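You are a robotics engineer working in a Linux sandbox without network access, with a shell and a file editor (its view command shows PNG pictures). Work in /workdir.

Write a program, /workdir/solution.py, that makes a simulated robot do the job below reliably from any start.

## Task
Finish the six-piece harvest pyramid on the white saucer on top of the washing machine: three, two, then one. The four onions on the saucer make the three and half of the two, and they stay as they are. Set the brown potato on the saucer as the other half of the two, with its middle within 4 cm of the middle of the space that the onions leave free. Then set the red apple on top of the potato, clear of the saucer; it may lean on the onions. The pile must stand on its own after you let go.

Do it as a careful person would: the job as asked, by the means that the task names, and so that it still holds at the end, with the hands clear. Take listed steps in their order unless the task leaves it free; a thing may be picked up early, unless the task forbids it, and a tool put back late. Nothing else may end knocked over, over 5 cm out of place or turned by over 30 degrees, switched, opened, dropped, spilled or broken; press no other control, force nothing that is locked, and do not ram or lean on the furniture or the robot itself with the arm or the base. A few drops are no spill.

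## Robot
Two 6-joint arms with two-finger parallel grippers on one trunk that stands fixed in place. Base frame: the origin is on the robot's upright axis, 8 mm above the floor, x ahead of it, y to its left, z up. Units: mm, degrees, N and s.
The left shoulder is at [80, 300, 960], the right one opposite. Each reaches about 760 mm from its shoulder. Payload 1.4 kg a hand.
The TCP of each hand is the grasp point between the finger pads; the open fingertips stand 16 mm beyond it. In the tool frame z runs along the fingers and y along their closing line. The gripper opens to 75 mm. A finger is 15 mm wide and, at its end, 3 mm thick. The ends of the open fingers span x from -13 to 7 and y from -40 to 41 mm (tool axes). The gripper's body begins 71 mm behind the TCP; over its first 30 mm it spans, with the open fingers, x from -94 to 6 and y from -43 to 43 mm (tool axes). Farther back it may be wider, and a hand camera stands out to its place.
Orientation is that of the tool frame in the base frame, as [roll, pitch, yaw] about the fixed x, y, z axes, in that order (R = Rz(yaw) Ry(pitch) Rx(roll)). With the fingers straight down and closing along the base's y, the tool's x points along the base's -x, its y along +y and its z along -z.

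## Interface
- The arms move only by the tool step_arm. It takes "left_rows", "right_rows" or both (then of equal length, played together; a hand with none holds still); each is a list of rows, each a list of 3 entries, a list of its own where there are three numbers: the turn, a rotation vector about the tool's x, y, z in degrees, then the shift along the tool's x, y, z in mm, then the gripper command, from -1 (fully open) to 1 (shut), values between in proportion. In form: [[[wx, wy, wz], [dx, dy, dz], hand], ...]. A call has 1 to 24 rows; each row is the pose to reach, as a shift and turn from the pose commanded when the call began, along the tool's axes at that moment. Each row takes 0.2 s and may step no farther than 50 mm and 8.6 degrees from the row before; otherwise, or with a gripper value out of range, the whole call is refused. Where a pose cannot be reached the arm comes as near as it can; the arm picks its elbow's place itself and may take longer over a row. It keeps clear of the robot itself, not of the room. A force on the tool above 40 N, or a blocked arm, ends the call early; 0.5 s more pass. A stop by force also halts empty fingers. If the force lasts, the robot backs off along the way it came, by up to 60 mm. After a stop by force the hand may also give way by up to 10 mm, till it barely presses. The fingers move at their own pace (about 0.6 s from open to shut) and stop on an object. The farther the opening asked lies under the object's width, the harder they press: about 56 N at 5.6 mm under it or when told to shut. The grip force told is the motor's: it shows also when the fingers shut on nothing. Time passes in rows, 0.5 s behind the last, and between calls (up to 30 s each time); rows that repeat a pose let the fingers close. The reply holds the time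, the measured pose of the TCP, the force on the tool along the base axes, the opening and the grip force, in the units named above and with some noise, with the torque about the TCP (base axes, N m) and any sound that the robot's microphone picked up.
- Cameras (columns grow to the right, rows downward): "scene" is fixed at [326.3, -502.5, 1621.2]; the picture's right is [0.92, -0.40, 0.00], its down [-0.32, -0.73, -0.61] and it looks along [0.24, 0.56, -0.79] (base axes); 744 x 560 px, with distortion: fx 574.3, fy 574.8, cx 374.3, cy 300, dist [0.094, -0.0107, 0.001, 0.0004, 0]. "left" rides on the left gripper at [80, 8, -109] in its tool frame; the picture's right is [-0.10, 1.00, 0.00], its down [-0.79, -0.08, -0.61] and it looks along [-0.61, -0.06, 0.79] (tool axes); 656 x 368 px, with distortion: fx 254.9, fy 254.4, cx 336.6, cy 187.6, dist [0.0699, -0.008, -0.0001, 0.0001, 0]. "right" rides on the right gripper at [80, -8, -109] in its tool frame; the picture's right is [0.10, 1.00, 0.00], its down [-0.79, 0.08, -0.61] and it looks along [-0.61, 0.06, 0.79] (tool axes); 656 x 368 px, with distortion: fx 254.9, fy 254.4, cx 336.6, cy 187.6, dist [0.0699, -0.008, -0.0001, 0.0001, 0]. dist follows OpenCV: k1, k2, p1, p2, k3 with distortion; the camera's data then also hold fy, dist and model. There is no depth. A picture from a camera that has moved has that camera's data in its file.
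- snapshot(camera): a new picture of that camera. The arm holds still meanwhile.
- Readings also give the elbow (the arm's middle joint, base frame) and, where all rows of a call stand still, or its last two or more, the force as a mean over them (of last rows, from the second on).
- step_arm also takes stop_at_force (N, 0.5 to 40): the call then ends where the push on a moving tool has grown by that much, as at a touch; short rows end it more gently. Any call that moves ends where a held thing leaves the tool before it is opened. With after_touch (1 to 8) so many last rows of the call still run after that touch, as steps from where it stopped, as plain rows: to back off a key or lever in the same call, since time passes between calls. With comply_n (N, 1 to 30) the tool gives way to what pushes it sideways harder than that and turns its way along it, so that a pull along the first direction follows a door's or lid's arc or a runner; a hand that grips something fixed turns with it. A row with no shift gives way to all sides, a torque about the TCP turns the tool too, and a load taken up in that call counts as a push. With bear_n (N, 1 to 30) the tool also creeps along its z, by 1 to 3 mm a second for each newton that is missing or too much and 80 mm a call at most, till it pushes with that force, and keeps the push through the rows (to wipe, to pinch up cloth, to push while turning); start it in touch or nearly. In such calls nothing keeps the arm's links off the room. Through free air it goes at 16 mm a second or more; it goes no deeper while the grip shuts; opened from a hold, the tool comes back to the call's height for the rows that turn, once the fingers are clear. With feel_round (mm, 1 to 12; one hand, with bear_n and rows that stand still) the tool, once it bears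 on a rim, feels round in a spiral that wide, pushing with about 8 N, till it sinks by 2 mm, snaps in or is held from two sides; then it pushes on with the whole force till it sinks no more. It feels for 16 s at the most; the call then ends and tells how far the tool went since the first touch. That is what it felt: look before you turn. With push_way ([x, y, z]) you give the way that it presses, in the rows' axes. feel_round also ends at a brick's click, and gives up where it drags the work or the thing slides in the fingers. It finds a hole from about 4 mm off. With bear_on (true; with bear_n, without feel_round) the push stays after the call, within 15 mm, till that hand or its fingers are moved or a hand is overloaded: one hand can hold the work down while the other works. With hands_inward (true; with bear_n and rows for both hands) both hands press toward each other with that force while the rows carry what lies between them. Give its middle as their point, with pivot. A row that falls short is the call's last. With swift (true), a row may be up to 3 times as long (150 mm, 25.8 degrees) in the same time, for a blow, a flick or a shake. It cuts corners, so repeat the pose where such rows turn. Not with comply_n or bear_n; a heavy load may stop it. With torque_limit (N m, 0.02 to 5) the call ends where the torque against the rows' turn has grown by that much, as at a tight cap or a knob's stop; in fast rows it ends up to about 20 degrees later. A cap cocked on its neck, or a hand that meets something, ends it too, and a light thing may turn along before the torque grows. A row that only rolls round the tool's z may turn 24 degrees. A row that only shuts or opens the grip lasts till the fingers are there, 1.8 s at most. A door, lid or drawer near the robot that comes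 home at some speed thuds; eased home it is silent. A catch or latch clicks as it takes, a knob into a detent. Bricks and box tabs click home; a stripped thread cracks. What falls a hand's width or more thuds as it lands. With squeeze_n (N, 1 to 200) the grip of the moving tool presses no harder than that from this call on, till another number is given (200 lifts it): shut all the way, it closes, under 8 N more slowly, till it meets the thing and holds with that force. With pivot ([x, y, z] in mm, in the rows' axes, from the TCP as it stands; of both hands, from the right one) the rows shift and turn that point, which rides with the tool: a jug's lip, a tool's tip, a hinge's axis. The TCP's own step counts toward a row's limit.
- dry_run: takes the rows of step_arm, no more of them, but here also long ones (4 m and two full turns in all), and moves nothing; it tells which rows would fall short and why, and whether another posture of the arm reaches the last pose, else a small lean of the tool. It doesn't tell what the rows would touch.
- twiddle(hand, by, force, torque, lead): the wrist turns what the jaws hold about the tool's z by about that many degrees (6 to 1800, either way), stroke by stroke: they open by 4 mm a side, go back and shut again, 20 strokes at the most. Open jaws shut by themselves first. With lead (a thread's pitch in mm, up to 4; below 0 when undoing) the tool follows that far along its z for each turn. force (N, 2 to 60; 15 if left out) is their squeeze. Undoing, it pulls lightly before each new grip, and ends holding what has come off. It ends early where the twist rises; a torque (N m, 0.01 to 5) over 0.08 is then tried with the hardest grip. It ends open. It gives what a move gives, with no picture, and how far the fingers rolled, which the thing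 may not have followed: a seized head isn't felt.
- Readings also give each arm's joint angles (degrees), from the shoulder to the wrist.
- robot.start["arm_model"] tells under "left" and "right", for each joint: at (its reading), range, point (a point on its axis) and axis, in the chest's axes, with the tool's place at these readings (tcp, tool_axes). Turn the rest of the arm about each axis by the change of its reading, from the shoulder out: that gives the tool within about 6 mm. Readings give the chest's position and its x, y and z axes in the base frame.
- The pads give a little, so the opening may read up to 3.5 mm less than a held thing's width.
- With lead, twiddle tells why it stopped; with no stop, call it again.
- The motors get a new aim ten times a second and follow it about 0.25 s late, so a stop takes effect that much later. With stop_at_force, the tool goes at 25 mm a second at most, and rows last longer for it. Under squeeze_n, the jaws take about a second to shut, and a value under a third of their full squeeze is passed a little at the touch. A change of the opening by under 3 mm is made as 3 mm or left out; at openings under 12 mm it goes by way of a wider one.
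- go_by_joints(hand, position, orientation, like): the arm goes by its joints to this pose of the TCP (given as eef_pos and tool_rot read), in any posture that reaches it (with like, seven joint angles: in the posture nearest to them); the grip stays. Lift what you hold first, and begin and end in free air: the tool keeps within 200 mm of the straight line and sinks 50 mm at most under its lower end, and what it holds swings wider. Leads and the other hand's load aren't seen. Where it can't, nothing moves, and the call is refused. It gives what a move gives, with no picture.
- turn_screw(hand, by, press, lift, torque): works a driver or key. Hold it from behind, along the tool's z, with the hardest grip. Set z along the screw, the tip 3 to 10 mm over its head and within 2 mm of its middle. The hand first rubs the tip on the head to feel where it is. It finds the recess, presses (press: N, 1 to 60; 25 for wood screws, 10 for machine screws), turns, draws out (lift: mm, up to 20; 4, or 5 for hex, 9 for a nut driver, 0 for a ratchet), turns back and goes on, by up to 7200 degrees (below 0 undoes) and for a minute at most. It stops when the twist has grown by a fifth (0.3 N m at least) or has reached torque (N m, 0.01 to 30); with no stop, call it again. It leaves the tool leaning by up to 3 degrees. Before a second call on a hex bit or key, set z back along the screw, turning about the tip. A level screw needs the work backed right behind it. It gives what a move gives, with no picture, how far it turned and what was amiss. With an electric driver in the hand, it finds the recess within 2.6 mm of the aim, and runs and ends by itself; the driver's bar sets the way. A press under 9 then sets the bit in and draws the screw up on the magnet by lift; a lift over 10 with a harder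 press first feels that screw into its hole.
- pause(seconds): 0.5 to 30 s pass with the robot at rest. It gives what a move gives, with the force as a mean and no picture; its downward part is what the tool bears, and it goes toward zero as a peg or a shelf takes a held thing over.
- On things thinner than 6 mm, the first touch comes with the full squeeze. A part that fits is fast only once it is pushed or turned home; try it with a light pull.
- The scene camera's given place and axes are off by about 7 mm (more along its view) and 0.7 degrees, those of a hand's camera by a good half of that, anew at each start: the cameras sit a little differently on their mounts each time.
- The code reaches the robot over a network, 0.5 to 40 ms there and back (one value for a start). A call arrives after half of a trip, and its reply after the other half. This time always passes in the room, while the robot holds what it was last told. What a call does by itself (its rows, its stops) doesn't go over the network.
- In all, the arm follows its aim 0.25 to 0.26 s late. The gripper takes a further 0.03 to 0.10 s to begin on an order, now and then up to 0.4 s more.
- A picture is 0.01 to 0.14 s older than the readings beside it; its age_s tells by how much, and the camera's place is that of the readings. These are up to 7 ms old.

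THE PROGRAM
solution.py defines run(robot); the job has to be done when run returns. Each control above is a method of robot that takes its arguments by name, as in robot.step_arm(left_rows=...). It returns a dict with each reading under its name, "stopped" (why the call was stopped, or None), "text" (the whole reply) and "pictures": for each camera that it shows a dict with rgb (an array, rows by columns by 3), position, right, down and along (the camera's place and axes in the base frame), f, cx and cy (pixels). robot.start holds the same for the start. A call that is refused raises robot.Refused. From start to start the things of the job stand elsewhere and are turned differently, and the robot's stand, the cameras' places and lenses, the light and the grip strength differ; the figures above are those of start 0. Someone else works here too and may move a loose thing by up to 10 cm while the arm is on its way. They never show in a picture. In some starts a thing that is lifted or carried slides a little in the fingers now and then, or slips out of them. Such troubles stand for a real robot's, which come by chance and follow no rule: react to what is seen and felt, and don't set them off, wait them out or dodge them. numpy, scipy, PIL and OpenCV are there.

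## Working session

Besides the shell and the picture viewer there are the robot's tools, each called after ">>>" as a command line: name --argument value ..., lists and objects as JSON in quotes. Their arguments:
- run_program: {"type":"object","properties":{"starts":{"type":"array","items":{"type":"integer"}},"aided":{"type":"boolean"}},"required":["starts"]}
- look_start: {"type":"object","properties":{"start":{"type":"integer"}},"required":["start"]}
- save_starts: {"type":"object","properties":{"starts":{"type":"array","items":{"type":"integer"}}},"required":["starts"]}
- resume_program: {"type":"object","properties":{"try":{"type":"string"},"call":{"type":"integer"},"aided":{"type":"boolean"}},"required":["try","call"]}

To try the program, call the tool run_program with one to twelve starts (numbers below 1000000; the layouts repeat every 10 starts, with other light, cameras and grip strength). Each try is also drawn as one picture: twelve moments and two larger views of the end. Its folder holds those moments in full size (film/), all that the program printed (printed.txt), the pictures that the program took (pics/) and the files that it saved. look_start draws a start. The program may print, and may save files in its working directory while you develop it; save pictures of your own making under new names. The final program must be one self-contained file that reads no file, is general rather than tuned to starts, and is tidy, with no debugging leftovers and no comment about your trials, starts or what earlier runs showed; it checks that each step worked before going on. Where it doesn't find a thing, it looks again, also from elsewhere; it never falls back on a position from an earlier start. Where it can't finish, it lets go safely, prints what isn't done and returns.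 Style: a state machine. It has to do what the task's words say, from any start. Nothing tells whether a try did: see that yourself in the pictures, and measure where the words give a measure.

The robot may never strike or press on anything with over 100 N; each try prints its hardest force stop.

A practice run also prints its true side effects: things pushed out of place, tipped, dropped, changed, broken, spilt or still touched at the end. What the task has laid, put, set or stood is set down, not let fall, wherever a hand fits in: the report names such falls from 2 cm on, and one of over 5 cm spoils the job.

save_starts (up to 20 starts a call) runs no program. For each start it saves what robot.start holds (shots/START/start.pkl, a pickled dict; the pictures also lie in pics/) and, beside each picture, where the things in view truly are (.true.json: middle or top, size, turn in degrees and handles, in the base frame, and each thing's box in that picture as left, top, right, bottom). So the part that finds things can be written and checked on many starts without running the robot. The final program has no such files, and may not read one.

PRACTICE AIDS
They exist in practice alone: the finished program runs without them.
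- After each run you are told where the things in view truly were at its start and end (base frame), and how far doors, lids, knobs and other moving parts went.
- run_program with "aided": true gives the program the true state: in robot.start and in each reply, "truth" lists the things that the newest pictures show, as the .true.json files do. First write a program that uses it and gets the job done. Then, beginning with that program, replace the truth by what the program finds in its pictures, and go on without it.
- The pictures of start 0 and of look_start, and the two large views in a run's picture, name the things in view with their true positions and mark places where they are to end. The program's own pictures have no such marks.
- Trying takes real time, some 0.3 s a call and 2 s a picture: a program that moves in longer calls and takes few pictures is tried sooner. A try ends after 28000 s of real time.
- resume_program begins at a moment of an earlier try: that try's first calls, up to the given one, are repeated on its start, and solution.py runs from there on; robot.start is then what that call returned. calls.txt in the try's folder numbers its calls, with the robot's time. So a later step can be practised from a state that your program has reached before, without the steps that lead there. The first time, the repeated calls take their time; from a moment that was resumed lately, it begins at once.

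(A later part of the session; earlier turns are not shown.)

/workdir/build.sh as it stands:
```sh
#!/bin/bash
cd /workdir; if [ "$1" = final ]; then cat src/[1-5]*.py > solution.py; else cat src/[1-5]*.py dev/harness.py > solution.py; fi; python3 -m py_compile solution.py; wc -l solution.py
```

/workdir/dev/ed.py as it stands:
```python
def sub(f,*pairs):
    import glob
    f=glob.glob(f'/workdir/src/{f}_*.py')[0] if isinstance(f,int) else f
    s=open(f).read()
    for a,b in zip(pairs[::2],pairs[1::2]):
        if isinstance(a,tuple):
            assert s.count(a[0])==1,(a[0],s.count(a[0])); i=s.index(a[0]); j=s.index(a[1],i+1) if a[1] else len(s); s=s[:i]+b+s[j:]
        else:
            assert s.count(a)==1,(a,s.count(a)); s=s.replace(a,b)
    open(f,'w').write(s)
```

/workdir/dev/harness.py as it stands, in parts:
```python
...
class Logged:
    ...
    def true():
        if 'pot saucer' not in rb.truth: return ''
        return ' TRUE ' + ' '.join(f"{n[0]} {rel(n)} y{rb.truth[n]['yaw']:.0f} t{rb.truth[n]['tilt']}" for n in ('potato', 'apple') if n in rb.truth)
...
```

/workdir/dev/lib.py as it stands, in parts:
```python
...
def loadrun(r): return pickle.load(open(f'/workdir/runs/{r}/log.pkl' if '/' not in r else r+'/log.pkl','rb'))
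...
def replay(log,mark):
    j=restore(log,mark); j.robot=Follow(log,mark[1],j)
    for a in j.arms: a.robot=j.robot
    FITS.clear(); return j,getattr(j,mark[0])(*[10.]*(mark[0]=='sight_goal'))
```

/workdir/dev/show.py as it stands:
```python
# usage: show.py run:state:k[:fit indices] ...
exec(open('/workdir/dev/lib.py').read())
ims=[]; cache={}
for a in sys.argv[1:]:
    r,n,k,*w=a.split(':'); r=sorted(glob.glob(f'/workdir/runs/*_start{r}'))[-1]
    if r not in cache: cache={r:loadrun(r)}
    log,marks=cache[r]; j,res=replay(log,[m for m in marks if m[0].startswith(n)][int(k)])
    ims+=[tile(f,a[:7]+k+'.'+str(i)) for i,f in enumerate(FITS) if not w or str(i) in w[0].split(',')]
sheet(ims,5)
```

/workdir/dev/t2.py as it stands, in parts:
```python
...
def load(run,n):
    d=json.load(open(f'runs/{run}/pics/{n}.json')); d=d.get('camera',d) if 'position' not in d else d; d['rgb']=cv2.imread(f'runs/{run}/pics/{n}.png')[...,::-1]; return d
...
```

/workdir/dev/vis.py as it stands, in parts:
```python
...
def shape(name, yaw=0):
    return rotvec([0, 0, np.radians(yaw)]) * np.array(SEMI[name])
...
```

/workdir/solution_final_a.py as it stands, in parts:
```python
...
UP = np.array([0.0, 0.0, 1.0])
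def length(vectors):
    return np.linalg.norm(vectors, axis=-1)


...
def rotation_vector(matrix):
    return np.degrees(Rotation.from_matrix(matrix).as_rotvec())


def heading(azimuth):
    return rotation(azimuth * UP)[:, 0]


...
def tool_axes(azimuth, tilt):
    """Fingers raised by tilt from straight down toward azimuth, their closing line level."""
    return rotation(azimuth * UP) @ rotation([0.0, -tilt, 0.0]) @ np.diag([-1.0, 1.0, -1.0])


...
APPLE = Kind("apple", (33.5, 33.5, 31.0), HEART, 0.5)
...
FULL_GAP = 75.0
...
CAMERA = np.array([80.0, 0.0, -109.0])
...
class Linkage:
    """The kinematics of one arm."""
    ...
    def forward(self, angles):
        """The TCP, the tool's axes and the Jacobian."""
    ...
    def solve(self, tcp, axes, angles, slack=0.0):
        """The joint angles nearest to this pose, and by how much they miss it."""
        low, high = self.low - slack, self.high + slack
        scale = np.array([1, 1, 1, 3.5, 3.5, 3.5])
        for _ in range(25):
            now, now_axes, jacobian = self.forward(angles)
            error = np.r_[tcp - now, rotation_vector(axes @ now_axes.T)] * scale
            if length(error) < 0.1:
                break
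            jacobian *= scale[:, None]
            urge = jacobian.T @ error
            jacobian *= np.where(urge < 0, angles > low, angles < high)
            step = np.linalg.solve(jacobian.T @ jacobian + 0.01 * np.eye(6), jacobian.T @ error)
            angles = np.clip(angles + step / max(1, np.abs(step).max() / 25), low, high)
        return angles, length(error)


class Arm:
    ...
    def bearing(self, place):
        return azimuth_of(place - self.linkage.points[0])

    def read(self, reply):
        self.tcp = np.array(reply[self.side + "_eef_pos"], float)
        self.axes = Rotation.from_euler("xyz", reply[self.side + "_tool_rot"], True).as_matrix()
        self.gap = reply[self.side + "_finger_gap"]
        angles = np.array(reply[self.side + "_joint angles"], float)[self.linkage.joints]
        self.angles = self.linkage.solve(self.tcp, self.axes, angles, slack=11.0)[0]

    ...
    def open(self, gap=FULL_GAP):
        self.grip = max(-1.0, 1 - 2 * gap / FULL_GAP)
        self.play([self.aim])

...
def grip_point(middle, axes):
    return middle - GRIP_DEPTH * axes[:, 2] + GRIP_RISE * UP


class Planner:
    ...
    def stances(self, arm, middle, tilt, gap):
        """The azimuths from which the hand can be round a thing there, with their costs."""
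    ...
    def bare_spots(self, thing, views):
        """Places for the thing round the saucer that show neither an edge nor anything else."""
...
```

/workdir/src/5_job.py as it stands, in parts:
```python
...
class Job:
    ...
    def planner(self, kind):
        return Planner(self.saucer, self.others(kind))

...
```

>>> run_program --starts '[300510,48121,615732,270043,983354,12665,501976,764287,89598,346809]'

```text
start 300510: the program ran to its end; ended at 142 s after 123 calls; force stops 0; side effects: none; picture: runs/026_start300510/film.png
truly, at the start (base frame, mm): potato middle [518.0, 221.0, 881.0], turned -22.0 degrees; pot saucer middle [688.0, 53.0, 872.0], turned 1.0 degrees; apple middle [758.0, -180.0, 889.0], turned 121.0 degrees; washing machine power button middle [367.0, -215.0, 811.0], slid to -0.0 (shut 0.0, open 3.0); detergent drawer middle [418.0, 231.0, 776.0], slid to 0.0 (shut 0.0, open 140.0); washing machine start button middle [367.0, -215.0, 765.0], slid to -0.0 (shut 0.0, open 3.0); washing machine programme dial middle [349.0, 39.0, 786.0], turned to -0.0 degrees (shut 0.0, open 240.0); onion middle [704.0, 114.0, 913.0], turned 1.0 degrees; onion middle [655.0, 18.0, 913.0], turned 1.0 degrees; onion middle [710.0, 54.0, 913.0], turned 1.0 degrees; walnut middle [814.0, 221.0, 874.0], turned 1.0 degrees; onion middle [707.0, -8.0, 913.0], turned 1.0 degrees
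truly, at the end (base frame, mm): potato middle [636.0, 90.0, 909.0], turned -36.0 degrees; pot saucer middle [688.0, 53.0, 872.0], turned 1.0 degrees; apple middle [633.0, 90.0, 963.0], turned 145.0 degrees; washing machine power button middle [367.0, -215.0, 811.0], slid to -0.0 (shut 0.0, open 3.0); detergent drawer middle [418.0, 231.0, 776.0], slid to 0.0 (shut 0.0, open 140.0); washing machine start button middle [367.0, -215.0, 765.0], slid to -0.0 (shut 0.0, open 3.0); washing machine programme dial middle [349.0, 39.0, 786.0], turned to -0.0 degrees (shut 0.0, open 240.0); onion middle [704.0, 114.0, 913.0], turned 1.0 degrees; onion middle [655.0, 18.0, 913.0], turned 1.0 degrees
truly, parts that move: washing machine power button slides from 0 (shut) to 3 (open) mm: -0 at the start, -0 to -0 on the way, -0 at the end; detergent drawer slides from 0 (shut) to 140 (open) mm: 0 at the start, 0 to 0 on the way, 0 at the end; washing machine start button slides from 0 (shut) to 3 (open) mm: -0 at the start, -0 to -0 on the way, -0 at the end; washing machine programme dial turns from 0 (shut) to 240 (open) degrees: -0 at the start, -0 to -0 on the way, -0 at the end; washer water tap turns from 0 (shut) to 90 (open) degrees: 90 at the start, 90 to 90 on the way, 90 at the end
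The pyramid stands, and the hands are clear.

start 48121: the program ran to its end; ended at 137 s after 121 calls; force stops 0; side effects: none; picture: runs/026_start48121/film.png
truly, at the start (base frame, mm): potato middle [586.0, 294.0, 871.0], turned -26.0 degrees; pot saucer middle [729.0, 70.0, 862.0], turned 5.0 degrees; apple middle [667.0, -155.0, 879.0], turned -34.0 degrees; detergent drawer middle [492.0, 236.0, 766.0], slid to 0.0 (shut 0.0, open 140.0); washing machine start button middle [468.0, -213.0, 755.0], slid to -0.0 (shut 0.0, open 3.0); washing machine programme dial middle [435.0, 41.0, 776.0], turned to -0.0 degrees (shut 0.0, open 240.0); onion middle [742.0, 133.0, 903.0], turned 5.0 degrees; onion middle [698.0, 34.0, 903.0], turned 5.0 degrees; onion middle [751.0, 72.0, 903.0], turned 5.0 degrees; walnut middle [845.0, 246.0, 864.0], turned 5.0 degrees
truly, at the end (base frame, mm): potato middle [673.0, 103.0, 899.0], turned -35.0 degrees; pot saucer middle [729.0, 70.0, 862.0], turned 5.0 degrees; apple middle [675.0, 102.0, 953.0], turned -2.0 degrees; washing machine power button middle [468.0, -213.0, 801.0], slid to -0.0 (shut 0.0, open 3.0); detergent drawer middle [492.0, 236.0, 766.0], slid to 0.0 (shut 0.0, open 140.0); washing machine start button middle [468.0, -213.0, 755.0], slid to -0.0 (shut 0.0, open 3.0); washing machine programme dial middle [435.0, 41.0, 776.0], turned to -0.0 degrees (shut 0.0, open 240.0)
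truly, parts that move: detergent drawer slides from 0 (shut) to 140 (open) mm: 0 at the start, 0 to 0 on the way, 0 at the end; washing machine start button slides from 0 (shut) to 3 (open) mm: -0 at the start, -0 to -0 on the way, -0 at the end; washing machine programme dial turns from 0 (shut) to 240 (open) degrees: -0 at the start, -0 to -0 on the way, -0 at the end; washing machine power button slides from 0 (shut) to 3 (open) mm: -0 at the start, -0 to -0 on the way, -0 at the end
The pyramid stands, and the hands are clear.

start 615732: the program ran to its end; ended at 100 s after 86 calls; force stops 0; side effects: none; picture: runs/026_start615732/film.png
truly, at the start (base frame, mm): potato middle [654.0, 238.0, 865.0], turned -75.0 degrees; pot saucer middle [615.0, -2.0, 856.0], turned 6.0 degrees; apple middle [694.0, -234.0, 873.0], turned 1.0 degrees; onion middle [584.0, -40.0, 897.0], turned 6.0 degrees; onion middle [626.0, 60.0, 897.0], turned 6.0 degrees; onion middle [639.0, -61.0, 897.0], turned 6.0 degrees; walnut middle [726.0, 176.0, 857.0], turned 6.0 degrees; onion middle [636.0, 0.0, 897.0], turned 6.0 degrees
truly, at the end (base frame, mm): potato middle [565.0, 32.0, 893.0], turned -40.0 degrees; pot saucer middle [615.0, -2.0, 856.0], turned 6.0 degrees; apple middle [566.0, 31.0, 947.0], turned 22.0 degrees; onion middle [584.0, -40.0, 897.0], turned 6.0 degrees; onion middle [626.0, 60.0, 897.0], turned 6.0 degrees; onion middle [639.0, -61.0, 897.0], turned 6.0 degrees; onion middle [636.0, 0.0, 897.0], turned 6.0 degrees
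truly, parts that move: washing machine programme dial turns from 0 (shut) to 240 (open) degrees: -0 at the start, -0 to -0 on the way, -0 at the end; washer water tap turns from 0 (shut) to 90 (open) degrees: 90 at the start, 90 to 90 on the way, 90 at the end
The pyramid stands, and the hands are clear.

start 270043: the program ran to its end; ended at 91 s after 88 calls; force stops 0; side effects: none; picture: runs/026_start270043/film.png
truly, at the start (base frame, mm): potato middle [513.0, 184.0, 879.0], turned -48.0 degrees; pot saucer middle [527.0, 32.0, 870.0], turned 3.0 degrees; apple middle [542.0, -165.0, 887.0], turned 4.0 degrees; washing machine power button middle [401.0, -236.0, 809.0], slid to -0.0 (shut 0.0, open 3.0); washing machine start button middle [401.0, -236.0, 763.0], slid to -0.0 (shut 0.0, open 3.0); detergent drawer middle [438.0, 212.0, 774.0], slid to 0.0 (shut 0.0, open 140.0); onion middle [542.0, 94.0, 911.0], turned 3.0 degrees; walnut middle [648.0, 204.0, 872.0], turned 3.0 degrees; washing machine programme dial middle [375.0, 18.0, 784.0], turned to -0.0 degrees (shut 0.0, open 240.0); onion middle [549.0, 33.0, 911.0], turned 3.0 degrees; onion middle [549.0, -28.0, 911.0], turned 3.0 degrees; onion middle [495.0, -4.0, 911.0], turned 3.0 degrees
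truly, at the end (base frame, mm): potato middle [475.0, 69.0, 907.0], turned -23.0 degrees; pot saucer middle [527.0, 32.0, 870.0], turned 3.0 degrees; apple middle [476.0, 69.0, 961.0], turned 27.0 degrees; washing machine power button middle [401.0, -236.0, 809.0], slid to -0.0 (shut 0.0, open 3.0); onion middle [542.0, 94.0, 911.0], turned 3.0 degrees; washing machine start button middle [401.0, -236.0, 763.0], slid to -0.0 (shut 0.0, open 3.0); onion middle [495.0, -4.0, 911.0], turned 3.0 degrees; detergent drawer middle [438.0, 212.0, 774.0], slid to 0.0 (shut 0.0, open 140.0); onion middle [549.0, -28.0, 911.0], turned 3.0 degrees; onion middle [549.0, 33.0, 911.0], turned 3.0 degrees; walnut middle [648.0, 204.0, 872.0], turned 3.0 degrees; washing machine programme dial middle [375.0, 18.0, 784.0], turned to -0.0 degrees (shut 0.0, open 240.0)
truly, parts that move: washing machine power button slides from 0 (shut) to 3 (open) mm: -0 at the start, -0 to -0 on the way, -0 at the end; washing machine start button slides from 0 (shut) to 3 (open) mm: -0 at the start, -0 to -0 on the way, -0 at the end; detergent drawer slides from 0 (shut) to 140 (open) mm: 0 at the start, 0 to 0 on the way, 0 at the end; washing machine programme dial turns from 0 (shut) to 240 (open) degrees: -0 at the start, -0 to -0 on the way, -0 at the end
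The pyramid stands, and the hands are clear.

start 983354: the program ran to its end; ended at 115 s after 75 calls; force stops 0; side effects: none; picture: runs/026_start983354/film.png
truly, at the start (base frame, mm): potato middle [631.0, 272.0, 873.0], turned 45.0 degrees; pot saucer middle [660.0, 74.0, 864.0], turned 6.0 degrees; apple middle [751.0, -129.0, 881.0], turned 103.0 degrees; washing machine power button middle [457.0, -209.0, 803.0], slid to -0.0 (shut 0.0, open 3.0); detergent drawer middle [471.0, 240.0, 768.0], slid to 0.0 (shut 0.0, open 140.0); washing machine start button middle [457.0, -209.0, 757.0], slid to -0.0 (shut 0.0, open 3.0); washing machine programme dial middle [418.0, 44.0, 778.0], turned to -0.0 degrees (shut 0.0, open 240.0); onion middle [672.0, 137.0, 905.0], turned 6.0 degrees; onion middle [630.0, 37.0, 905.0], turned 6.0 degrees; onion middle [682.0, 77.0, 905.0], turned 6.0 degrees; walnut middle [772.0, 252.0, 866.0], turned 6.0 degrees; onion middle [685.0, 16.0, 905.0], turned 6.0 degrees
truly, at the end (base frame, mm): potato middle [608.0, 108.0, 901.0], turned -18.0 degrees; pot saucer middle [660.0, 74.0, 864.0], turned 6.0 degrees; apple middle [751.0, -129.0, 881.0], turned 103.0 degrees; detergent drawer middle [471.0, 240.0, 768.0], slid to 0.0 (shut 0.0, open 140.0); washing machine programme dial middle [418.0, 44.0, 778.0], turned to -0.0 degrees (shut 0.0, open 240.0); onion middle [672.0, 137.0, 905.0], turned 6.0 degrees; onion middle [630.0, 37.0, 905.0], turned 6.0 degrees; onion middle [682.0, 77.0, 905.0], turned 6.0 degrees
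truly, parts that move: washing machine power button slides from 0 (shut) to 3 (open) mm: -0 at the start, -0 to -0 on the way, -0 at the end; detergent drawer slides from 0 (shut) to 140 (open) mm: 0 at the start, 0 to 0 on the way, 0 at the end; washing machine start button slides from 0 (shut) to 3 (open) mm: -0 at the start, -0 to -0 on the way, -0 at the end; washing machine programme dial turns from 0 (shut) to 240 (open) degrees: -0 at the start, -0 to -0 on the way, -0 at the end
Setback: no hand can reach the apple
Setback: no hand can reach the apple
Setback: no hand can reach the apple
Setback: no hand can reach the apple
Setback: no hand can reach the apple
Setback: no hand can reach the apple
Not done: the apple is not on the potato. Last trouble: no hand can reach the apple.

start 12665: the program ran to its end; ended at 97 s after 85 calls; force stops 0; side effects: none; picture: runs/026_start12665/film.png
truly, at the start (base frame, mm): potato middle [651.0, 202.0, 872.0], turned 179.0 degrees; pot saucer middle [655.0, -25.0, 863.0], turned 2.0 degrees; apple middle [631.0, -276.0, 880.0], turned 29.0 degrees; washing machine power button middle [421.0, -291.0, 802.0], slid to -0.0 (shut 0.0, open 3.0); washing machine start button middle [421.0, -291.0, 756.0], slid to -0.0 (shut 0.0, open 3.0); detergent drawer middle [471.0, 155.0, 766.0], slid to 0.0 (shut 0.0, open 140.0); washing machine programme dial middle [402.0, -37.0, 777.0], turned to -0.0 degrees (shut 0.0, open 240.0); onion middle [622.0, -60.0, 904.0], turned 2.0 degrees; onion middle [674.0, -85.0, 904.0], turned 2.0 degrees; onion middle [671.0, 36.0, 904.0], turned 2.0 degrees; onion middle [677.0, -24.0, 904.0], turned 2.0 degrees; walnut middle [780.0, 143.0, 864.0],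 turned 2.0 degrees
truly, at the end (base frame, mm): potato middle [602.0, 11.0, 900.0], turned 154.0 degrees; pot saucer middle [655.0, -25.0, 863.0], turned 1.0 degrees; apple middle [605.0, 11.0, 954.0], turned 54.0 degrees; washing machine power button middle [421.0, -291.0, 802.0], slid to -0.0 (shut 0.0, open 3.0); washing machine start button middle [421.0, -291.0, 756.0], slid to -0.0 (shut 0.0, open 3.0); detergent drawer middle [471.0, 155.0, 766.0], slid to 0.0 (shut 0.0, open 140.0); washing machine programme dial middle [402.0, -37.0, 777.0], turned to -0.0 degrees (shut 0.0, open 240.0); onion middle [622.0, -60.0, 904.0], turned 1.0 degrees; onion middle [674.0, -85.0, 904.0], turned 1.0 degrees; onion middle [671.0, 37.0, 904.0], turned 1.0 degrees
truly, parts that move: washing machine power button slides from 0 (shut) to 3 (open) mm: -0 at the start, -0 to -0 on the way, -0 at the end; washing machine start button slides from 0 (shut) to 3 (open) mm: -0 at the start, -0 to -0 on the way, -0 at the end; detergent drawer slides from 0 (shut) to 140 (open) mm: 0 at the start, 0 to 0 on the way, 0 at the end; washing machine programme dial turns from 0 (shut) to 240 (open) degrees: -0 at the start, -0 to -0 on the way, -0 at the end
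The pyramid stands, and the hands are clear.

start 501976: the program ran to its end; ended at 98 s after 93 calls; force stops 0; side effects: none; picture: runs/026_start501976/film.png
truly, at the start (base frame, mm): potato middle [585.0, 197.0, 871.0], turned 12.0 degrees; pot saucer middle [522.0, -33.0, 862.0], turned -5.0 degrees; apple middle [417.0, -284.0, 879.0], turned 127.0 degrees; washing machine power button middle [358.0, -279.0, 801.0], slid to -0.0 (shut 0.0, open 3.0); washing machine start button middle [358.0, -279.0, 755.0], slid to -0.0 (shut 0.0, open 3.0); detergent drawer middle [461.0, 158.0, 766.0], slid to 0.0 (shut 0.0, open 140.0); onion middle [484.0, -64.0, 903.0], turned -5.0 degrees; washing machine programme dial middle [370.0, -24.0, 776.0], turned to -0.0 degrees (shut 0.0, open 240.0); onion middle [534.0, -96.0, 903.0], turned -5.0 degrees; onion middle [545.0, 26.0, 903.0], turned -5.0 degrees; walnut middle [666.0, 119.0, 864.0], turned -5.0 degrees; onion middle [543.0, -35.0, 903.0], turned -5.0 degrees
truly, at the end (base frame, mm): potato middle [476.0, 10.0, 899.0], turned -35.0 degrees; pot saucer middle [522.0, -33.0, 862.0], turned -5.0 degrees; apple middle [471.0, 5.0, 953.0], turned 161.0 degrees; washing machine power button middle [358.0, -279.0, 801.0], slid to -0.0 (shut 0.0, open 3.0); onion middle [485.0, -64.0, 903.0], turned -5.0 degrees; onion middle [534.0, -96.0, 903.0], turned -5.0 degrees; washing machine start button middle [358.0, -279.0, 755.0], slid to -0.0 (shut 0.0, open 3.0); onion middle [543.0, -35.0, 903.0], turned -5.0 degrees; detergent drawer middle [461.0, 158.0, 766.0], slid to 0.0 (shut 0.0, open 140.0); onion middle [545.0, 26.0, 903.0], turned -5.0 degrees; walnut middle [666.0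, 119.0, 864.0], turned -5.0 degrees
truly, parts that move: washing machine power button slides from 0 (shut) to 3 (open) mm: -0 at the start, -0 to -0 on the way, -0 at the end; washing machine start button slides from 0 (shut) to 3 (open) mm: -0 at the start, -0 to -0 on the way, -0 at the end; detergent drawer slides from 0 (shut) to 140 (open) mm: 0 at the start, 0 to 0 on the way, 0 at the end; washing machine programme dial turns from 0 (shut) to 240 (open) degrees: -0 at the start, -0 to -0 on the way, -0 at the end
Setback: the apple seems to have moved
The pyramid stands, and the hands are clear.

start 764287: the program ran to its end; ended at 125 s after 109 calls; force stops 0; side effects: none; picture: runs/026_start764287/film.png
truly, at the start (base frame, mm): potato middle [641.0, 107.0, 880.0], turned -118.0 degrees; pot saucer middle [546.0, -164.0, 871.0], turned -6.0 degrees; apple middle [642.0, -326.0, 888.0], turned 163.0 degrees; washing machine power button middle [348.0, -305.0, 810.0], slid to -0.0 (shut 0.0, open 3.0); washing machine start button middle [348.0, -305.0, 764.0], slid to -0.0 (shut 0.0, open 3.0); onion middle [508.0, -195.0, 912.0], turned -6.0 degrees; onion middle [557.0, -227.0, 912.0], turned -6.0 degrees; detergent drawer middle [455.0, 131.0, 775.0], slid to 0.0 (shut 0.0, open 140.0); onion middle [568.0, -167.0, 912.0], turned -6.0 degrees; onion middle [570.0, -106.0, 912.0], turned -6.0 degrees; washing machine programme dial middle [363.0, -50.0, 785.0], turned to -0.0 degrees (shut 0.0, open 240.0); walnut middle [692.0, -13.0, 873.0], turned -6.0 degrees
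truly, at the end (base frame, mm): potato middle [499.0, -124.0, 908.0], turned 158.0 degrees; pot saucer middle [546.0, -164.0, 871.0], turned -6.0 degrees; apple middle [502.0, -125.0, 962.0], turned -174.0 degrees; onion middle [508.0, -195.0, 912.0], turned -6.0 degrees; washing machine power button middle [348.0, -305.0, 810.0], slid to -0.0 (shut 0.0, open 3.0); onion middle [557.0, -227.0, 912.0], turned -6.0 degrees; onion middle [568.0, -167.0, 912.0], turned -6.0 degrees; washing machine start button middle [348.0, -305.0, 764.0], slid to -0.0 (shut 0.0, open 3.0); onion middle [570.0, -106.0, 912.0], turned -6.0 degrees; detergent drawer middle [455.0, 131.0, 775.0], slid to 0.0 (shut 0.0, open 140.0); washing machine programme dial middle [363.0, -50.0, 785.0], turned to -0.0 degrees (shut 0.0, open 240.0)
truly, parts that move: washing machine power button slides from 0 (shut) to 3 (open) mm: -0 at the start, -0 to -0 on the way, -0 at the end; washing machine start button slides from 0 (shut) to 3 (open) mm: -0 at the start, -0 to -0 on the way, -0 at the end; detergent drawer slides from 0 (shut) to 140 (open) mm: 0 at the start, 0 to 0 on the way, 0 at the end; washing machine programme dial turns from 0 (shut) to 240 (open) degrees: -0 at the start, -0 to -0 on the way, -0 at the end
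The pyramid stands, and the hands are clear.

start 89598: the program ran to its end; ended at 153 s after 126 calls; force stops 0; side effects: none; picture: runs/026_start89598/film.png
truly, at the start (base frame, mm): potato middle [756.0, 345.0, 863.0], turned -10.0 degrees; pot saucer middle [736.0, 99.0, 854.0], turned 6.0 degrees; apple middle [729.0, -133.0, 871.0], turned 106.0 degrees; detergent drawer middle [436.0, 251.0, 758.0], slid to 0.0 (shut 0.0, open 140.0); washing machine power button middle [424.0, -198.0, 793.0], slid to -0.0 (shut 0.0, open 3.0); washing machine start button middle [424.0, -198.0, 747.0], slid to -0.0 (shut 0.0, open 3.0); washing machine programme dial middle [384.0, 55.0, 768.0], turned to -0.0 degrees (shut 0.0, open 240.0); onion middle [748.0, 162.0, 895.0], turned 6.0 degrees; onion middle [706.0, 62.0, 895.0], turned 6.0 degrees; onion middle [758.0, 102.0, 895.0], turned 6.0 degrees; onion middle [761.0, 41.0, 895.0], turned 6.0 degrees
truly, at the end (base frame, mm): potato middle [684.0, 136.0, 891.0], turned -37.0 degrees; pot saucer middle [736.0, 99.0, 854.0], turned 6.0 degrees; apple middle [684.0, 136.0, 945.0], turned 138.0 degrees; washing machine power button middle [424.0, -198.0, 793.0], slid to -0.0 (shut 0.0, open 3.0); detergent drawer middle [436.0, 251.0, 758.0], slid to 0.0 (shut 0.0, open 140.0); washing machine start button middle [424.0, -198.0, 747.0], slid to -0.0 (shut 0.0, open 3.0); washing machine programme dial middle [384.0, 55.0, 768.0], turned to -0.0 degrees (shut 0.0, open 240.0)
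truly, parts that move: detergent drawer slides from 0 (shut) to 140 (open) mm: 0 at the start, 0 to 0 on the way, 0 at the end; washing machine power button slides from 0 (shut) to 3 (open) mm: -0 at the start, -0 to -0 on the way, -0 at the end; washing machine start button slides from 0 (shut) to 3 (open) mm: -0 at the start, -0 to -0 on the way, -0 at the end; washing machine programme dial turns from 0 (shut) to 240 (open) degrees: -0 at the start, -0 to -0 on the way, -0 at the end; washer water tap turns from 0 (shut) to 90 (open) degrees: 90 at the start, 90 to 90 on the way, 90 at the end; washing machine drum turns from 0 (shut) to 360 (open) degrees: 0 at the start, 0 to 0 on the way, 0 at the end
Setback: the potato is not to be seen
The pyramid stands, and the hands are clear.

start 346809: the program ran to its end; ended at 99 s after 89 calls; force stops 0; side effects: none; picture: runs/026_start346809/film.png
truly, at the start (base frame, mm): potato middle [453.0, 215.0, 868.0], turned -114.0 degrees; pot saucer middle [550.0, 43.0, 859.0], turned 1.0 degrees; apple middle [495.0, -128.0, 876.0], turned 157.0 degrees; washing machine power button middle [376.0, -307.0, 798.0], slid to -0.0 (shut 0.0, open 3.0); washing machine start button middle [376.0, -307.0, 752.0], slid to -0.0 (shut 0.0, open 3.0); detergent drawer middle [428.0, 139.0, 762.0], slid to 0.0 (shut 0.0, open 140.0); onion middle [567.0, 104.0, 900.0], turned 1.0 degrees; washing machine programme dial middle [359.0, -52.0, 773.0], turned to -0.0 degrees (shut 0.0, open 240.0); walnut middle [676.0, 211.0, 860.0], turned 1.0 degrees; onion middle [572.0, 44.0, 900.0], turned 1.0 degrees; onion middle [517.0, 8.0, 900.0], turned 1.0 degrees; onion middle [570.0, -17.0, 900.0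], turned 1.0 degrees
truly, at the end (base frame, mm): potato middle [500.0, 79.0, 896.0], turned 170.0 degrees; pot saucer middle [550.0, 43.0, 859.0], turned 1.0 degrees; apple middle [502.0, 74.0, 950.0], turned 175.0 degrees; washing machine power button middle [376.0, -307.0, 798.0], slid to -0.0 (shut 0.0, open 3.0); onion middle [567.0, 104.0, 900.0], turned 1.0 degrees; washing machine start button middle [376.0, -307.0, 752.0], slid to -0.0 (shut 0.0, open 3.0); detergent drawer middle [428.0, 139.0, 762.0], slid to 0.0 (shut 0.0, open 140.0); onion middle [517.0, 8.0, 900.0], turned 1.0 degrees; onion middle [572.0, 44.0, 900.0], turned 1.0 degrees; washing machine programme dial middle [359.0, -52.0, 773.0], turned to -0.0 degrees (shut 0.0, open 240.0); onion middle [569.0, -18.0, 900.0], turned 1.0 degrees; walnut middle [676.0, 211.0, 860.0], turned 1.0 degrees
truly, parts that move: washing machine power button slides from 0 (shut) to 3 (open) mm: -0 at the start, -0 to -0 on the way, -0 at the end; washing machine start button slides from 0 (shut) to 3 (open) mm: -0 at the start, -0 to -0 on the way, -0 at the end; detergent drawer slides from 0 (shut) to 140 (open) mm: 0 at the start, 0 to 0 on the way, 0 at the end; washing machine programme dial turns from 0 (shut) to 240 (open) degrees: -0 at the start, -0 to -0 on the way, -0 at the end
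The pyramid stands, and the hands are clear.
```

```bash
cd /workdir && grep . runs/026_*/printed.txt | cut -c1-170
```

```text
runs/026_start12665/printed.txt:The pyramid stands, and the hands are clear.
runs/026_start270043/printed.txt:The pyramid stands, and the hands are clear.
runs/026_start300510/printed.txt:The pyramid stands, and the hands are clear.
runs/026_start346809/printed.txt:The pyramid stands, and the hands are clear.
runs/026_start48121/printed.txt:The pyramid stands, and the hands are clear.
runs/026_start501976/printed.txt:Setback: the apple seems to have moved
runs/026_start501976/printed.txt:The pyramid stands, and the hands are clear.
runs/026_start615732/printed.txt:The pyramid stands, and the hands are clear.
runs/026_start764287/printed.txt:The pyramid stands, and the hands are clear.
runs/026_start89598/printed.txt:Setback: the potato is not to be seen
runs/026_start89598/printed.txt:The pyramid stands, and the hands are clear.
runs/026_start983354/printed.txt:Setback: no hand can reach the apple
runs/026_start983354/printed.txt:Setback: no hand can reach the apple
runs/026_start983354/printed.txt:Setback: no hand can reach the apple
runs/026_start983354/printed.txt:Setback: no hand can reach the apple
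runs/026_start983354/printed.txt:Setback: no hand can reach the apple
runs/026_start983354/printed.txt:Setback: no hand can reach the apple
runs/026_start983354/printed.txt:Not done: the apple is not on the potato. Last trouble: no hand can reach the apple.
```

```bash
cd /workdir && cp -r src src_026 && ./build.sh
```

```text
1091 solution.py
```

>>> run_program --starts '[983354,89598,501976]' --aided true

```text
start 983354: the program ran to its end; ended at 111 s after 74 calls; force stops 0; side effects: none; picture: runs/027_start983354/film.png
truly, at the start (base frame, mm): potato middle [631.0, 272.0, 873.0], turned 45.0 degrees; pot saucer middle [660.0, 74.0, 864.0], turned 6.0 degrees; apple middle [751.0, -129.0, 881.0], turned 103.0 degrees; washing machine power button middle [457.0, -209.0, 803.0], slid to -0.0 (shut 0.0, open 3.0); detergent drawer middle [471.0, 240.0, 768.0], slid to 0.0 (shut 0.0, open 140.0); washing machine start button middle [457.0, -209.0, 757.0], slid to -0.0 (shut 0.0, open 3.0); washing machine programme dial middle [418.0, 44.0, 778.0], turned to -0.0 degrees (shut 0.0, open 240.0); onion middle [672.0, 137.0, 905.0], turned 6.0 degrees; onion middle [630.0, 37.0, 905.0], turned 6.0 degrees; onion middle [682.0, 77.0, 905.0], turned 6.0 degrees; walnut middle [772.0, 252.0, 866.0], turned 6.0 degrees; onion middle [685.0, 16.0, 905.0], turned 6.0 degrees
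truly, at the end (base frame, mm): potato middle [606.0, 107.0, 901.0], turned -10.0 degrees; pot saucer middle [660.0, 74.0, 864.0], turned 6.0 degrees; apple middle [751.0, -129.0, 881.0], turned 103.0 degrees; detergent drawer middle [471.0, 240.0, 768.0], slid to 0.0 (shut 0.0, open 140.0); washing machine programme dial middle [418.0, 44.0, 778.0], turned to -0.0 degrees (shut 0.0, open 240.0); onion middle [672.0, 137.0, 905.0], turned 6.0 degrees; onion middle [630.0, 37.0, 905.0], turned 6.0 degrees; onion middle [682.0, 77.0, 905.0], turned 6.0 degrees
truly, parts that move: washing machine power button slides from 0 (shut) to 3 (open) mm: -0 at the start, -0 to -0 on the way, -0 at the end; detergent drawer slides from 0 (shut) to 140 (open) mm: 0 at the start, 0 to 0 on the way, 0 at the end; washing machine start button slides from 0 (shut) to 3 (open) mm: -0 at the start, -0 to -0 on the way, -0 at the end; washing machine programme dial turns from 0 (shut) to 240 (open) degrees: -0 at the start, -0 to -0 on the way, -0 at the end

start 89598: the program ran to its end; ended at 156 s after 133 calls; force stops 0; side effects: none; picture: runs/027_start89598/film.png
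truly, at the start (base frame, mm): potato middle [756.0, 345.0, 863.0], turned -10.0 degrees; pot saucer middle [736.0, 99.0, 854.0], turned 6.0 degrees; apple middle [729.0, -133.0, 871.0], turned 106.0 degrees; detergent drawer middle [436.0, 251.0, 758.0], slid to 0.0 (shut 0.0, open 140.0); washing machine power button middle [424.0, -198.0, 793.0], slid to -0.0 (shut 0.0, open 3.0); washing machine start button middle [424.0, -198.0, 747.0], slid to -0.0 (shut 0.0, open 3.0); washing machine programme dial middle [384.0, 55.0, 768.0], turned to -0.0 degrees (shut 0.0, open 240.0); onion middle [748.0, 162.0, 895.0], turned 6.0 degrees; onion middle [706.0, 62.0, 895.0], turned 6.0 degrees; onion middle [758.0, 102.0, 895.0], turned 6.0 degrees; onion middle [761.0, 41.0, 895.0], turned 6.0 degrees
truly, at the end (base frame, mm): potato middle [685.0, 134.0, 891.0], turned -36.0 degrees; pot saucer middle [737.0, 99.0, 854.0], turned 6.0 degrees; apple middle [685.0, 131.0, 945.0], turned 137.0 degrees; washing machine power button middle [424.0, -198.0, 793.0], slid to -0.0 (shut 0.0, open 3.0); detergent drawer middle [436.0, 251.0, 758.0], slid to 0.0 (shut 0.0, open 140.0); washing machine start button middle [424.0, -198.0, 747.0], slid to -0.0 (shut 0.0, open 3.0); washing machine programme dial middle [384.0, 55.0, 768.0], turned to -0.0 degrees (shut 0.0, open 240.0)
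truly, parts that move: detergent drawer slides from 0 (shut) to 140 (open) mm: 0 at the start, 0 to 0 on the way, 0 at the end; washing machine power button slides from 0 (shut) to 3 (open) mm: -0 at the start, -0 to -0 on the way, -0 at the end; washing machine start button slides from 0 (shut) to 3 (open) mm: -0 at the start, -0 to -0 on the way, -0 at the end; washing machine programme dial turns from 0 (shut) to 240 (open) degrees: -0 at the start, -0 to -0 on the way, -0 at the end; washer water tap turns from 0 (shut) to 90 (open) degrees: 90 at the start, 90 to 90 on the way, 90 at the end; washing machine drum turns from 0 (shut) to 360 (open) degrees: 0 at the start, 0 to 0 on the way, 0 at the end

start 501976: the program ran to its end; ended at 101 s after 98 calls; force stops 0; side effects: none; picture: runs/027_start501976/film.png
truly, at the start (base frame, mm): potato middle [585.0, 197.0, 871.0], turned 12.0 degrees; pot saucer middle [522.0, -33.0, 862.0], turned -5.0 degrees; apple middle [417.0, -284.0, 879.0], turned 127.0 degrees; washing machine power button middle [358.0, -279.0, 801.0], slid to -0.0 (shut 0.0, open 3.0); washing machine start button middle [358.0, -279.0, 755.0], slid to -0.0 (shut 0.0, open 3.0); detergent drawer middle [461.0, 158.0, 766.0], slid to 0.0 (shut 0.0, open 140.0); onion middle [484.0, -64.0, 903.0], turned -5.0 degrees; washing machine programme dial middle [370.0, -24.0, 776.0], turned to -0.0 degrees (shut 0.0, open 240.0); onion middle [534.0, -96.0, 903.0], turned -5.0 degrees; onion middle [545.0, 26.0, 903.0], turned -5.0 degrees; walnut middle [666.0, 119.0, 864.0], turned -5.0 degrees; onion middle [543.0, -35.0, 903.0], turned -5.0 degrees
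truly, at the end (base frame, mm): potato middle [477.0, 9.0, 899.0], turned -36.0 degrees; pot saucer middle [522.0, -33.0, 862.0], turned -6.0 degrees; apple middle [475.0, 5.0, 953.0], turned 161.0 degrees; washing machine power button middle [358.0, -279.0, 801.0], slid to -0.0 (shut 0.0, open 3.0); onion middle [485.0, -64.0, 903.0], turned -6.0 degrees; onion middle [534.0, -96.0, 903.0], turned -6.0 degrees; washing machine start button middle [358.0, -279.0, 755.0], slid to -0.0 (shut 0.0, open 3.0); onion middle [544.0, -35.0, 903.0], turned -6.0 degrees; detergent drawer middle [461.0, 158.0, 766.0], slid to 0.0 (shut 0.0, open 140.0); onion middle [545.0, 26.0, 903.0], turned -6.0 degrees; walnut middle [666.0, 119.0, 864.0], turned -5.0 degrees
truly, parts that move: washing machine power button slides from 0 (shut) to 3 (open) mm: -0 at the start, -0 to -0 on the way, -0 at the end; washing machine start button slides from 0 (shut) to 3 (open) mm: -0 at the start, -0 to -0 on the way, -0 at the end; detergent drawer slides from 0 (shut) to 140 (open) mm: 0 at the start, 0 to 0 on the way, 0 at the end; washing machine programme dial turns from 0 (shut) to 240 (open) degrees: -0 at the start, -0 to -0 on the way, -0 at the end
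```

```bash
cd /workdir && for f in runs/027_*/out.txt; do echo $f; grep -E "Setback|Not done|stands|Trace|plan|survey|approach" $f | sed -E 's/TRUE.*//; s/ +/ /g' | cut -c1-170 | head -12; done
```

```text
runs/027_start501976/out.txt
[9 t8] survey 3 saucer [534.5 -45.3 876.9] apple [ -94.8 -252.2 31.1] y-0 potato [ 59.9 230.1 21.3] y12 nut [142.8 156.3 13.3] y-0 
[9 t8] plan left potato tilt 40 az 12 -> -36 [485.4 -3.8 899.9] True
[14 t18] approach drift [ 5.3 -13.5 1.1] load [0. 0. 0.] gap 75.0 q3 89 
[47 t50] survey 3 saucer [534.3 -45.3 876.6] apple [ -93.1 -251.7 31.5] y-0 potato [-44.2 40.7 48.9] y149 nut [141.4 155.5 12.8] y0 
[47 t50] plan right apple tilt 40 az 0 -> 34 [490. -4.6 951.6] True
Setback: the apple seems to have moved
[50 t56] approach drift [ 8.4 -11.8 1.5] load [ 1.9 -0.1 3.8] gap 75.0 q3 128 
[54 t59] survey 3 saucer [534. -45.5 876.4] potato [-44.4 40.5 48.5] y148 apple [ -92.9 -251.7 31.5] y0 nut [141.3 155.6 12.7] y0 
[54 t59] plan right apple tilt 40 az 0 -> 34 [489.6 -5. 951. ] True
[59 t65] approach drift [ 25.7 -12.1 2.1] load [ 1.9 -0.1 3.8] gap 75.0 q3 136 
[98 t101] survey 3 saucer [534.5 -45.1 876.3] potato [-45.4 40.1 49.1] y148 apple [-43.2 39.3 103.9] y-0 nut [143.2 155.3 13.1] y-0 
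The pyramid stands, and the hands are clear.
runs/027_start89598/out.txt
[9 t8] survey 2 saucer [671.7 136. 875.3] apple [ 41.9 -249.1 29.9] y-0 nut [ 50.3 178.2 15.9] y0 
Setback: the potato is not to be seen
[14 t14] survey 3 saucer [726.2 105.8 875.7] apple [ -7.4 -227.8 30.9] y-0 potato [ 19.4 241.6 21.9] y1 nut [108.5 174.7 14.9] y-0 
[14 t14] plan left potato tilt 55 az 4 -> -23 [671. 139. 898.7] True
[19 t26] approach drift [-8.3 3.1 5.1] load [0. 0. 0.] gap 75.1 q3 61 
[52 t62] survey 3 saucer [729.1 105. 875.8] apple [ -11.3 -227.7 31. ] y-0 potato [-53.5 35. 51. ] y152 nut [107. 175.3 14.7] y0 
[52 t62] plan right apple tilt 60 az 15 -> 32 [580.1 19. 878.8] False
[58 t78] approach drift [-12.7 8.9 -7. ] load [ 0.3 -0.4 5.4] gap 75.1 q3 70 
[88 t107] survey 3 saucer [729.3 105.1 875.8] potato [-53.4 34.9 50.7] y154 apple [-140.9 -91.9 32.2] y-0 nut [107.2 175.1 14.7] y0 
[88 t107] plan left apple tilt 58 az -29 -> -15 [675.9 140. 952.6] True
[93 t117] approach drift [-4.9 12.5 8.5] load [-0.2 -0.3 5.1] gap 74.5 q3 98 
[133 t156] survey 3 saucer [729.3 105.3 875.9] potato [-53.5 35.1 51.6] y154 apple [-52.5 33.5 104.2] y-0 nut [107.3 174.4 14.7] y-0 
runs/027_start983354/out.txt
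[9 t9] survey 3 saucer [679.2 92.4 879.6] apple [ 90.2 -198.7 30.5] y-0 potato [-30.4 188.1 22.2] y49 nut [106.7 172.3 14.5] y0 
[9 t9] plan left potato tilt 51 az 38 -> -17 [623.2 124.1 902.6] True
[14 t20] approach drift [14.1 6.4 -2.6] load [0. 0. 0.] gap 75.0 q3 78 
[47 t54] survey 3 saucer [675.1 86. 880.2] apple [ 88.5 -198.5 29.9] y0 potato [-53.5 29. 50.3] y168 nut [107.7 169.5 15. ] y0 
Setback: no hand can reach the apple
[52 t64] survey 3 saucer [675. 85.7 880.8] potato [-54.7 26. 52. ] y170 apple [ 88.1 -198.3 29.4] y0 nut [108.3 170.6 14.7] y0 
Setback: no hand can reach the apple
[57 t74] survey 3 saucer [674.9 85.4 881.4] potato [-53.4 29.1 49.8] y172 apple [ 88. -199.3 30.7] y-0 nut [107.3 169. 14.9] y0 
Setback: no hand can reach the apple
[62 t82] survey 3 saucer [674.4 84.9 882. ] potato [-53.1 28.5 50.9] y172 apple [ 88.5 -198.4 29.9] y-0 nut [107. 169.4 14.9] y0 
Setback: no hand can reach the apple
[67 t92] survey 3 saucer [674.8 84.6 882.7] potato [-53.2 29.4 49.4] y173 apple [ 88.2 -197.9 29.5] y0 nut [108.1 170.4 14.6] y0 
```

```bash
cd /workdir && python3 - <<'E'
exec(open('dev/lib.py').read())
log,marks=loadrun('027_start983354')
j,_=replay(log,[m for m in marks if m[0]=='survey'][1]); P=j.planner(APPLE); a=j.things[APPLE]; print(a.at,[x.drift for x in j.arms],len(P.bare_spots(a,j.views)))
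f=lambda L:' '.join(f'{a:.0f}:{c:.0f}' for a,c in L); arm=j.arms[1]
for back in (0,5,10,15,20,30):
    print(back,[f(P.stances(arm,a.at-back*heading(arm.bearing(a.at)),t,FULL_GAP)) for t in (55,58,60)])
for t in (55,58,60,62,64,66): 
    ax=tool_axes(15,t); print(t,(grip_point(a.at,ax)+ax@CAMERA)[2]-j.saucer.top, arm.linkage.solve(grip_point(a.at,ax)-arm.drift,ax,arm.linkage.home))
E
python3 dev/show.py 89598:survey:0:0,1,2,3 89598:survey:1:0; python3 - <<'E'
import cv2,numpy as np
a=cv2.imread('/workdir/pics/a.png'); b=cv2.imread('/workdir/runs/027_start89598/pics/008_scene.png'); b=cv2.copyMakeBorder(b[:420],0,0,0,a.shape[1]-b.shape[1],0); cv2.imwrite('/workdir/pics/a.png',np.vstack([a,b]))
E
```

```text
[ 763.6 -112.5  882.1] [array([20.3, 20.9, -6.1]), array([ 0. , 11.1,  0. ])] 12
0 ['', '', '']
5 ['', '', '']
10 ['', '', '15:56']
15 ['', '', '7:42 15:38 23:45']
20 ['', '7:49 15:43 23:52', '-1:43 7:30 15:26 23:31 31:48']
30 ['7:52 15:46 23:55', '-1:34 7:24 15:21 23:25 31:38', '-9:40 -1:22 7:15 15:13 23:16 31:24 39:48']
55 32.145352122482336 (array([13.9, 83.9, 27. , 38.5, 89.1, -0.6]), np.float64(34.94527823624148))
58 24.90040752377149 (array([13.9, 85.6, 27. , 34.3, 89. , -0.6]), np.float64(29.87768533140352))
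60 20.081346055178415 (array([13.9, 73. , 27. , 20.3, 89. , -0.6]), np.float64(148.42048410378803))
62 15.277857524024967 (array([13.9, 74.9, 27. , 15.6, 89. , -0.5]), np.float64(2.5702585264308984))
64 10.495794241165868 (array([13.9, 73.2, 31.5, 11.2, 89. , -0.5]), np.float64(0.0075039387589217145))
66 5.740982414090809 (array([13.8, 70.4, 38.7,  4.8, 88.9, -0.5]), np.float64(0.08252465935383994))
```

View /workdir/pics/a.png

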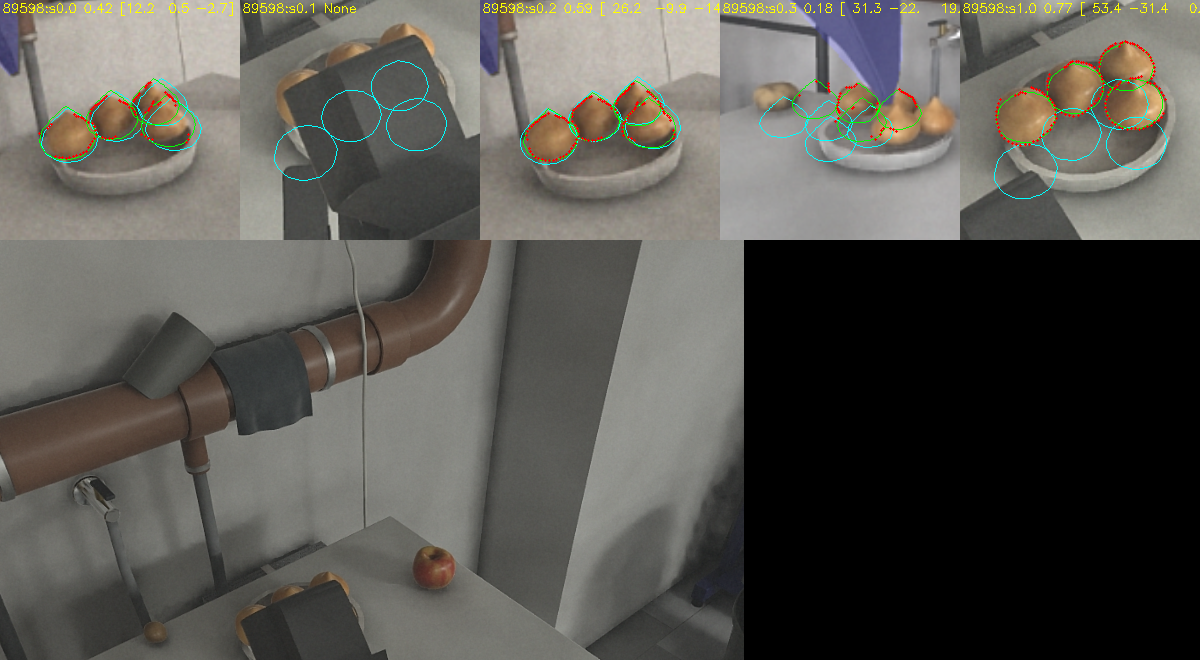

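```bash
cd /workdir && cat > dev/t21.py <<'E'
exec(open('/workdir/dev/lib.py').read())
log,marks=loadrun('027_start983354'); L=Linkage(log[0][2],'right'); rng=np.random.default_rng(0); rows=[]; t0=time.time()
for _ in range(400):
    r=rng.uniform(450,740); b=rng.uniform(-10,40); ax=tool_axes(b+rng.uniform(-40,40),rng.uniform(35,62)); p=L.points[0]*[1,1,0]+r*heading(b)+rng.uniform(870,1000)*UP
    a,m=L.solve(p,ax,L.home); 
    def f(q): x,R,_=L.forward(q); return np.r_[p-x,3.5*rotation_vector(ax@R.T)]
    rows.append((m,length(least_squares(f,np.clip(a,L.low+.1,L.high-.1),bounds=(L.low,L.high)).fun) if m>.2 else m))
R=np.array(rows); print('reachable',(R[:,1]<1).sum(),'found',(R[:,0]<1).sum(),'worse than best by >2:',(R[:,0]-R[:,1]>2).sum(),'max',(R[:,0]-R[:,1]).max())
E
python3 dev/t21.py; python3 - <<'E'
exec(open('/workdir/dev/ed.py').read())
sub(3,'''            urge = jacobian.T @ error
            jacobian *= np.where(urge < 0, angles > low, angles < high)
            step = np.linalg.solve(jacobian.T @ jacobian + 0.01 * np.eye(6), jacobian.T @ error)
''','''            for _ in range(3):  # leave out the joints that would go beyond their stops
                step = np.linalg.solve(jacobian.T @ jacobian + 0.01 * np.eye(6), jacobian.T @ error)
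                jacobian *= np.where(step < 0, angles > low, angles < high)
''')
E
python3 dev/t21.py
```

```text
reachable 251 found 251 worse than best by >2: 128 max 194.5274278590151
reachable 251 found 251 worse than best by >2: 0 max 2.113864638886298e-13
```

>>> save_starts --starts '[1008,1018,1028,1038,1001,1011,1021,1004,1014,1024,1000,1010,1020,1002,1012,1005,1015,1003,1006,1009]'

```text
shots/1008: start.pkl, pics/000_scene.true.json, pics/000_right.true.json, pics/000_left.true.json
shots/1018: start.pkl, pics/000_scene.true.json, pics/000_right.true.json, pics/000_left.true.json
shots/1028: start.pkl, pics/000_scene.true.json, pics/000_right.true.json, pics/000_left.true.json
shots/1038: start.pkl, pics/000_scene.true.json, pics/000_right.true.json, pics/000_left.true.json
shots/1001: start.pkl, pics/000_scene.true.json, pics/000_right.true.json, pics/000_left.true.json
shots/1011: start.pkl, pics/000_scene.true.json, pics/000_right.true.json, pics/000_left.true.json
shots/1021: start.pkl, pics/000_scene.true.json, pics/000_right.true.json, pics/000_left.true.json
shots/1004: start.pkl, pics/000_scene.true.json, pics/000_right.true.json, pics/000_left.true.json
shots/1014: start.pkl, pics/000_scene.true.json, pics/000_right.true.json, pics/000_left.true.json
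shots/1024: start.pkl, pics/000_scene.true.json, pics/000_right.true.json, pics/000_left.true.json
shots/1000: start.pkl, pics/000_scene.true.json, pics/000_right.true.json, pics/000_left.true.json
shots/1010: start.pkl, pics/000_scene.true.json, pics/000_right.true.json, pics/000_left.true.json
shots/1020: start.pkl, pics/000_scene.true.json, pics/000_right.true.json, pics/000_left.true.json
shots/1002: start.pkl, pics/000_scene.true.json, pics/000_right.true.json, pics/000_left.true.json
shots/1012: start.pkl, pics/000_scene.true.json, pics/000_right.true.json, pics/000_left.true.json
shots/1005: start.pkl, pics/000_scene.true.json, pics/000_right.true.json, pics/000_left.true.json
shots/1015: start.pkl, pics/000_scene.true.json, pics/000_right.true.json, pics/000_left.true.json
shots/1003: start.pkl, pics/000_scene.true.json, pics/000_right.true.json, pics/000_left.true.json
shots/1006: start.pkl, pics/000_scene.true.json, pics/000_right.true.json, pics/000_left.true.json
shots/1009: start.pkl, pics/000_scene.true.json, pics/000_right.true.json, pics/000_left.true.json
```

```bash
cd /workdir && cat > dev/t22.py <<'E'
import glob,json,collections
D=collections.defaultdict(lambda:collections.defaultdict(list))
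for d in glob.glob('/workdir/shots/*'):
    s=int(d.split('/')[-1]); T={}
    for f in glob.glob(d+'/pics/*.true.json'):
        j=json.load(open(f)); j=j if isinstance(j,list) else j.get('things',j)
        for t in j: T[t['name']]=t
    if 'pot saucer' in T: c=T['pot saucer']['centre']; D[s%10][(round(c[0]),round(c[1]))].append(round(c[2]))
for k in sorted(D): print(k,{p:sorted(z) for p,z in D[k].items()})
E
python3 dev/t22.py; python3 - <<'E'
import glob,re,numpy as np
R=[]
for f in sorted(glob.glob('/workdir/runs/0[12][0-9]*/out.txt')):
    t=open(f).read()
    if 'FAULT' in t or f.split('/')[-2][:3]<'018': continue
    d={}
    for m in re.finditer(r'plan (\w+) .*\n\[[^\n]*approach drift \[(.*?)\]',t): d.setdefault(m[1],np.array(m[2].split(),float))
    if len(d)==2: R.append(np.r_[d['left'],d['right'],int(f.split('/')[-2][-1])])
R=np.array(R); print(len(R),'mean',R.mean(0).round(1),'sd',R.std(0).round(1),'sd of right-left',(R[:,3:6]-R[:,:3]).std(0).round(1))
print('far layouts, right drift x:',R[np.isin(R[:,6],(0,4))][:,[0,3,6]].tolist())
E
```

```text
0 {(688, 53): [856, 858, 861, 871, 873]}
1 {(729, 70): [858, 859, 861, 864, 868]}
2 {(615, -2): [862, 865, 866, 873]}
3 {(527, 32): [857, 869, 872]}
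4 {(660, 74): [855, 855, 856, 859, 863]}
5 {(655, -25): [858, 861, 865, 870]}
6 {(522, -33): [855, 862, 871]}
7 {(546, -164): [867, 873]}
8 {(736, 99): [859, 861, 862, 863, 865], (643, 38): [873]}
9 {(550, 43): [866, 871, 874]}
42 mean [-3.2 -2.1 -0.2 -2.2  2.2  0.7  5.1] sd [ 6.9 13.7 10.6  9.2 11.3 10.6  2.7] sd of right-left [ 6.1  8.2 10. ]
far layouts, right drift x: [[-5.5, -9.9, 4.0], [-7.4, -11.5, 0.0], [5.2, 4.3, 0.0], [0.7, -8.6, 4.0], [-5.0, -15.9, 4.0], [-6.4, 2.8, 0.0]]
```

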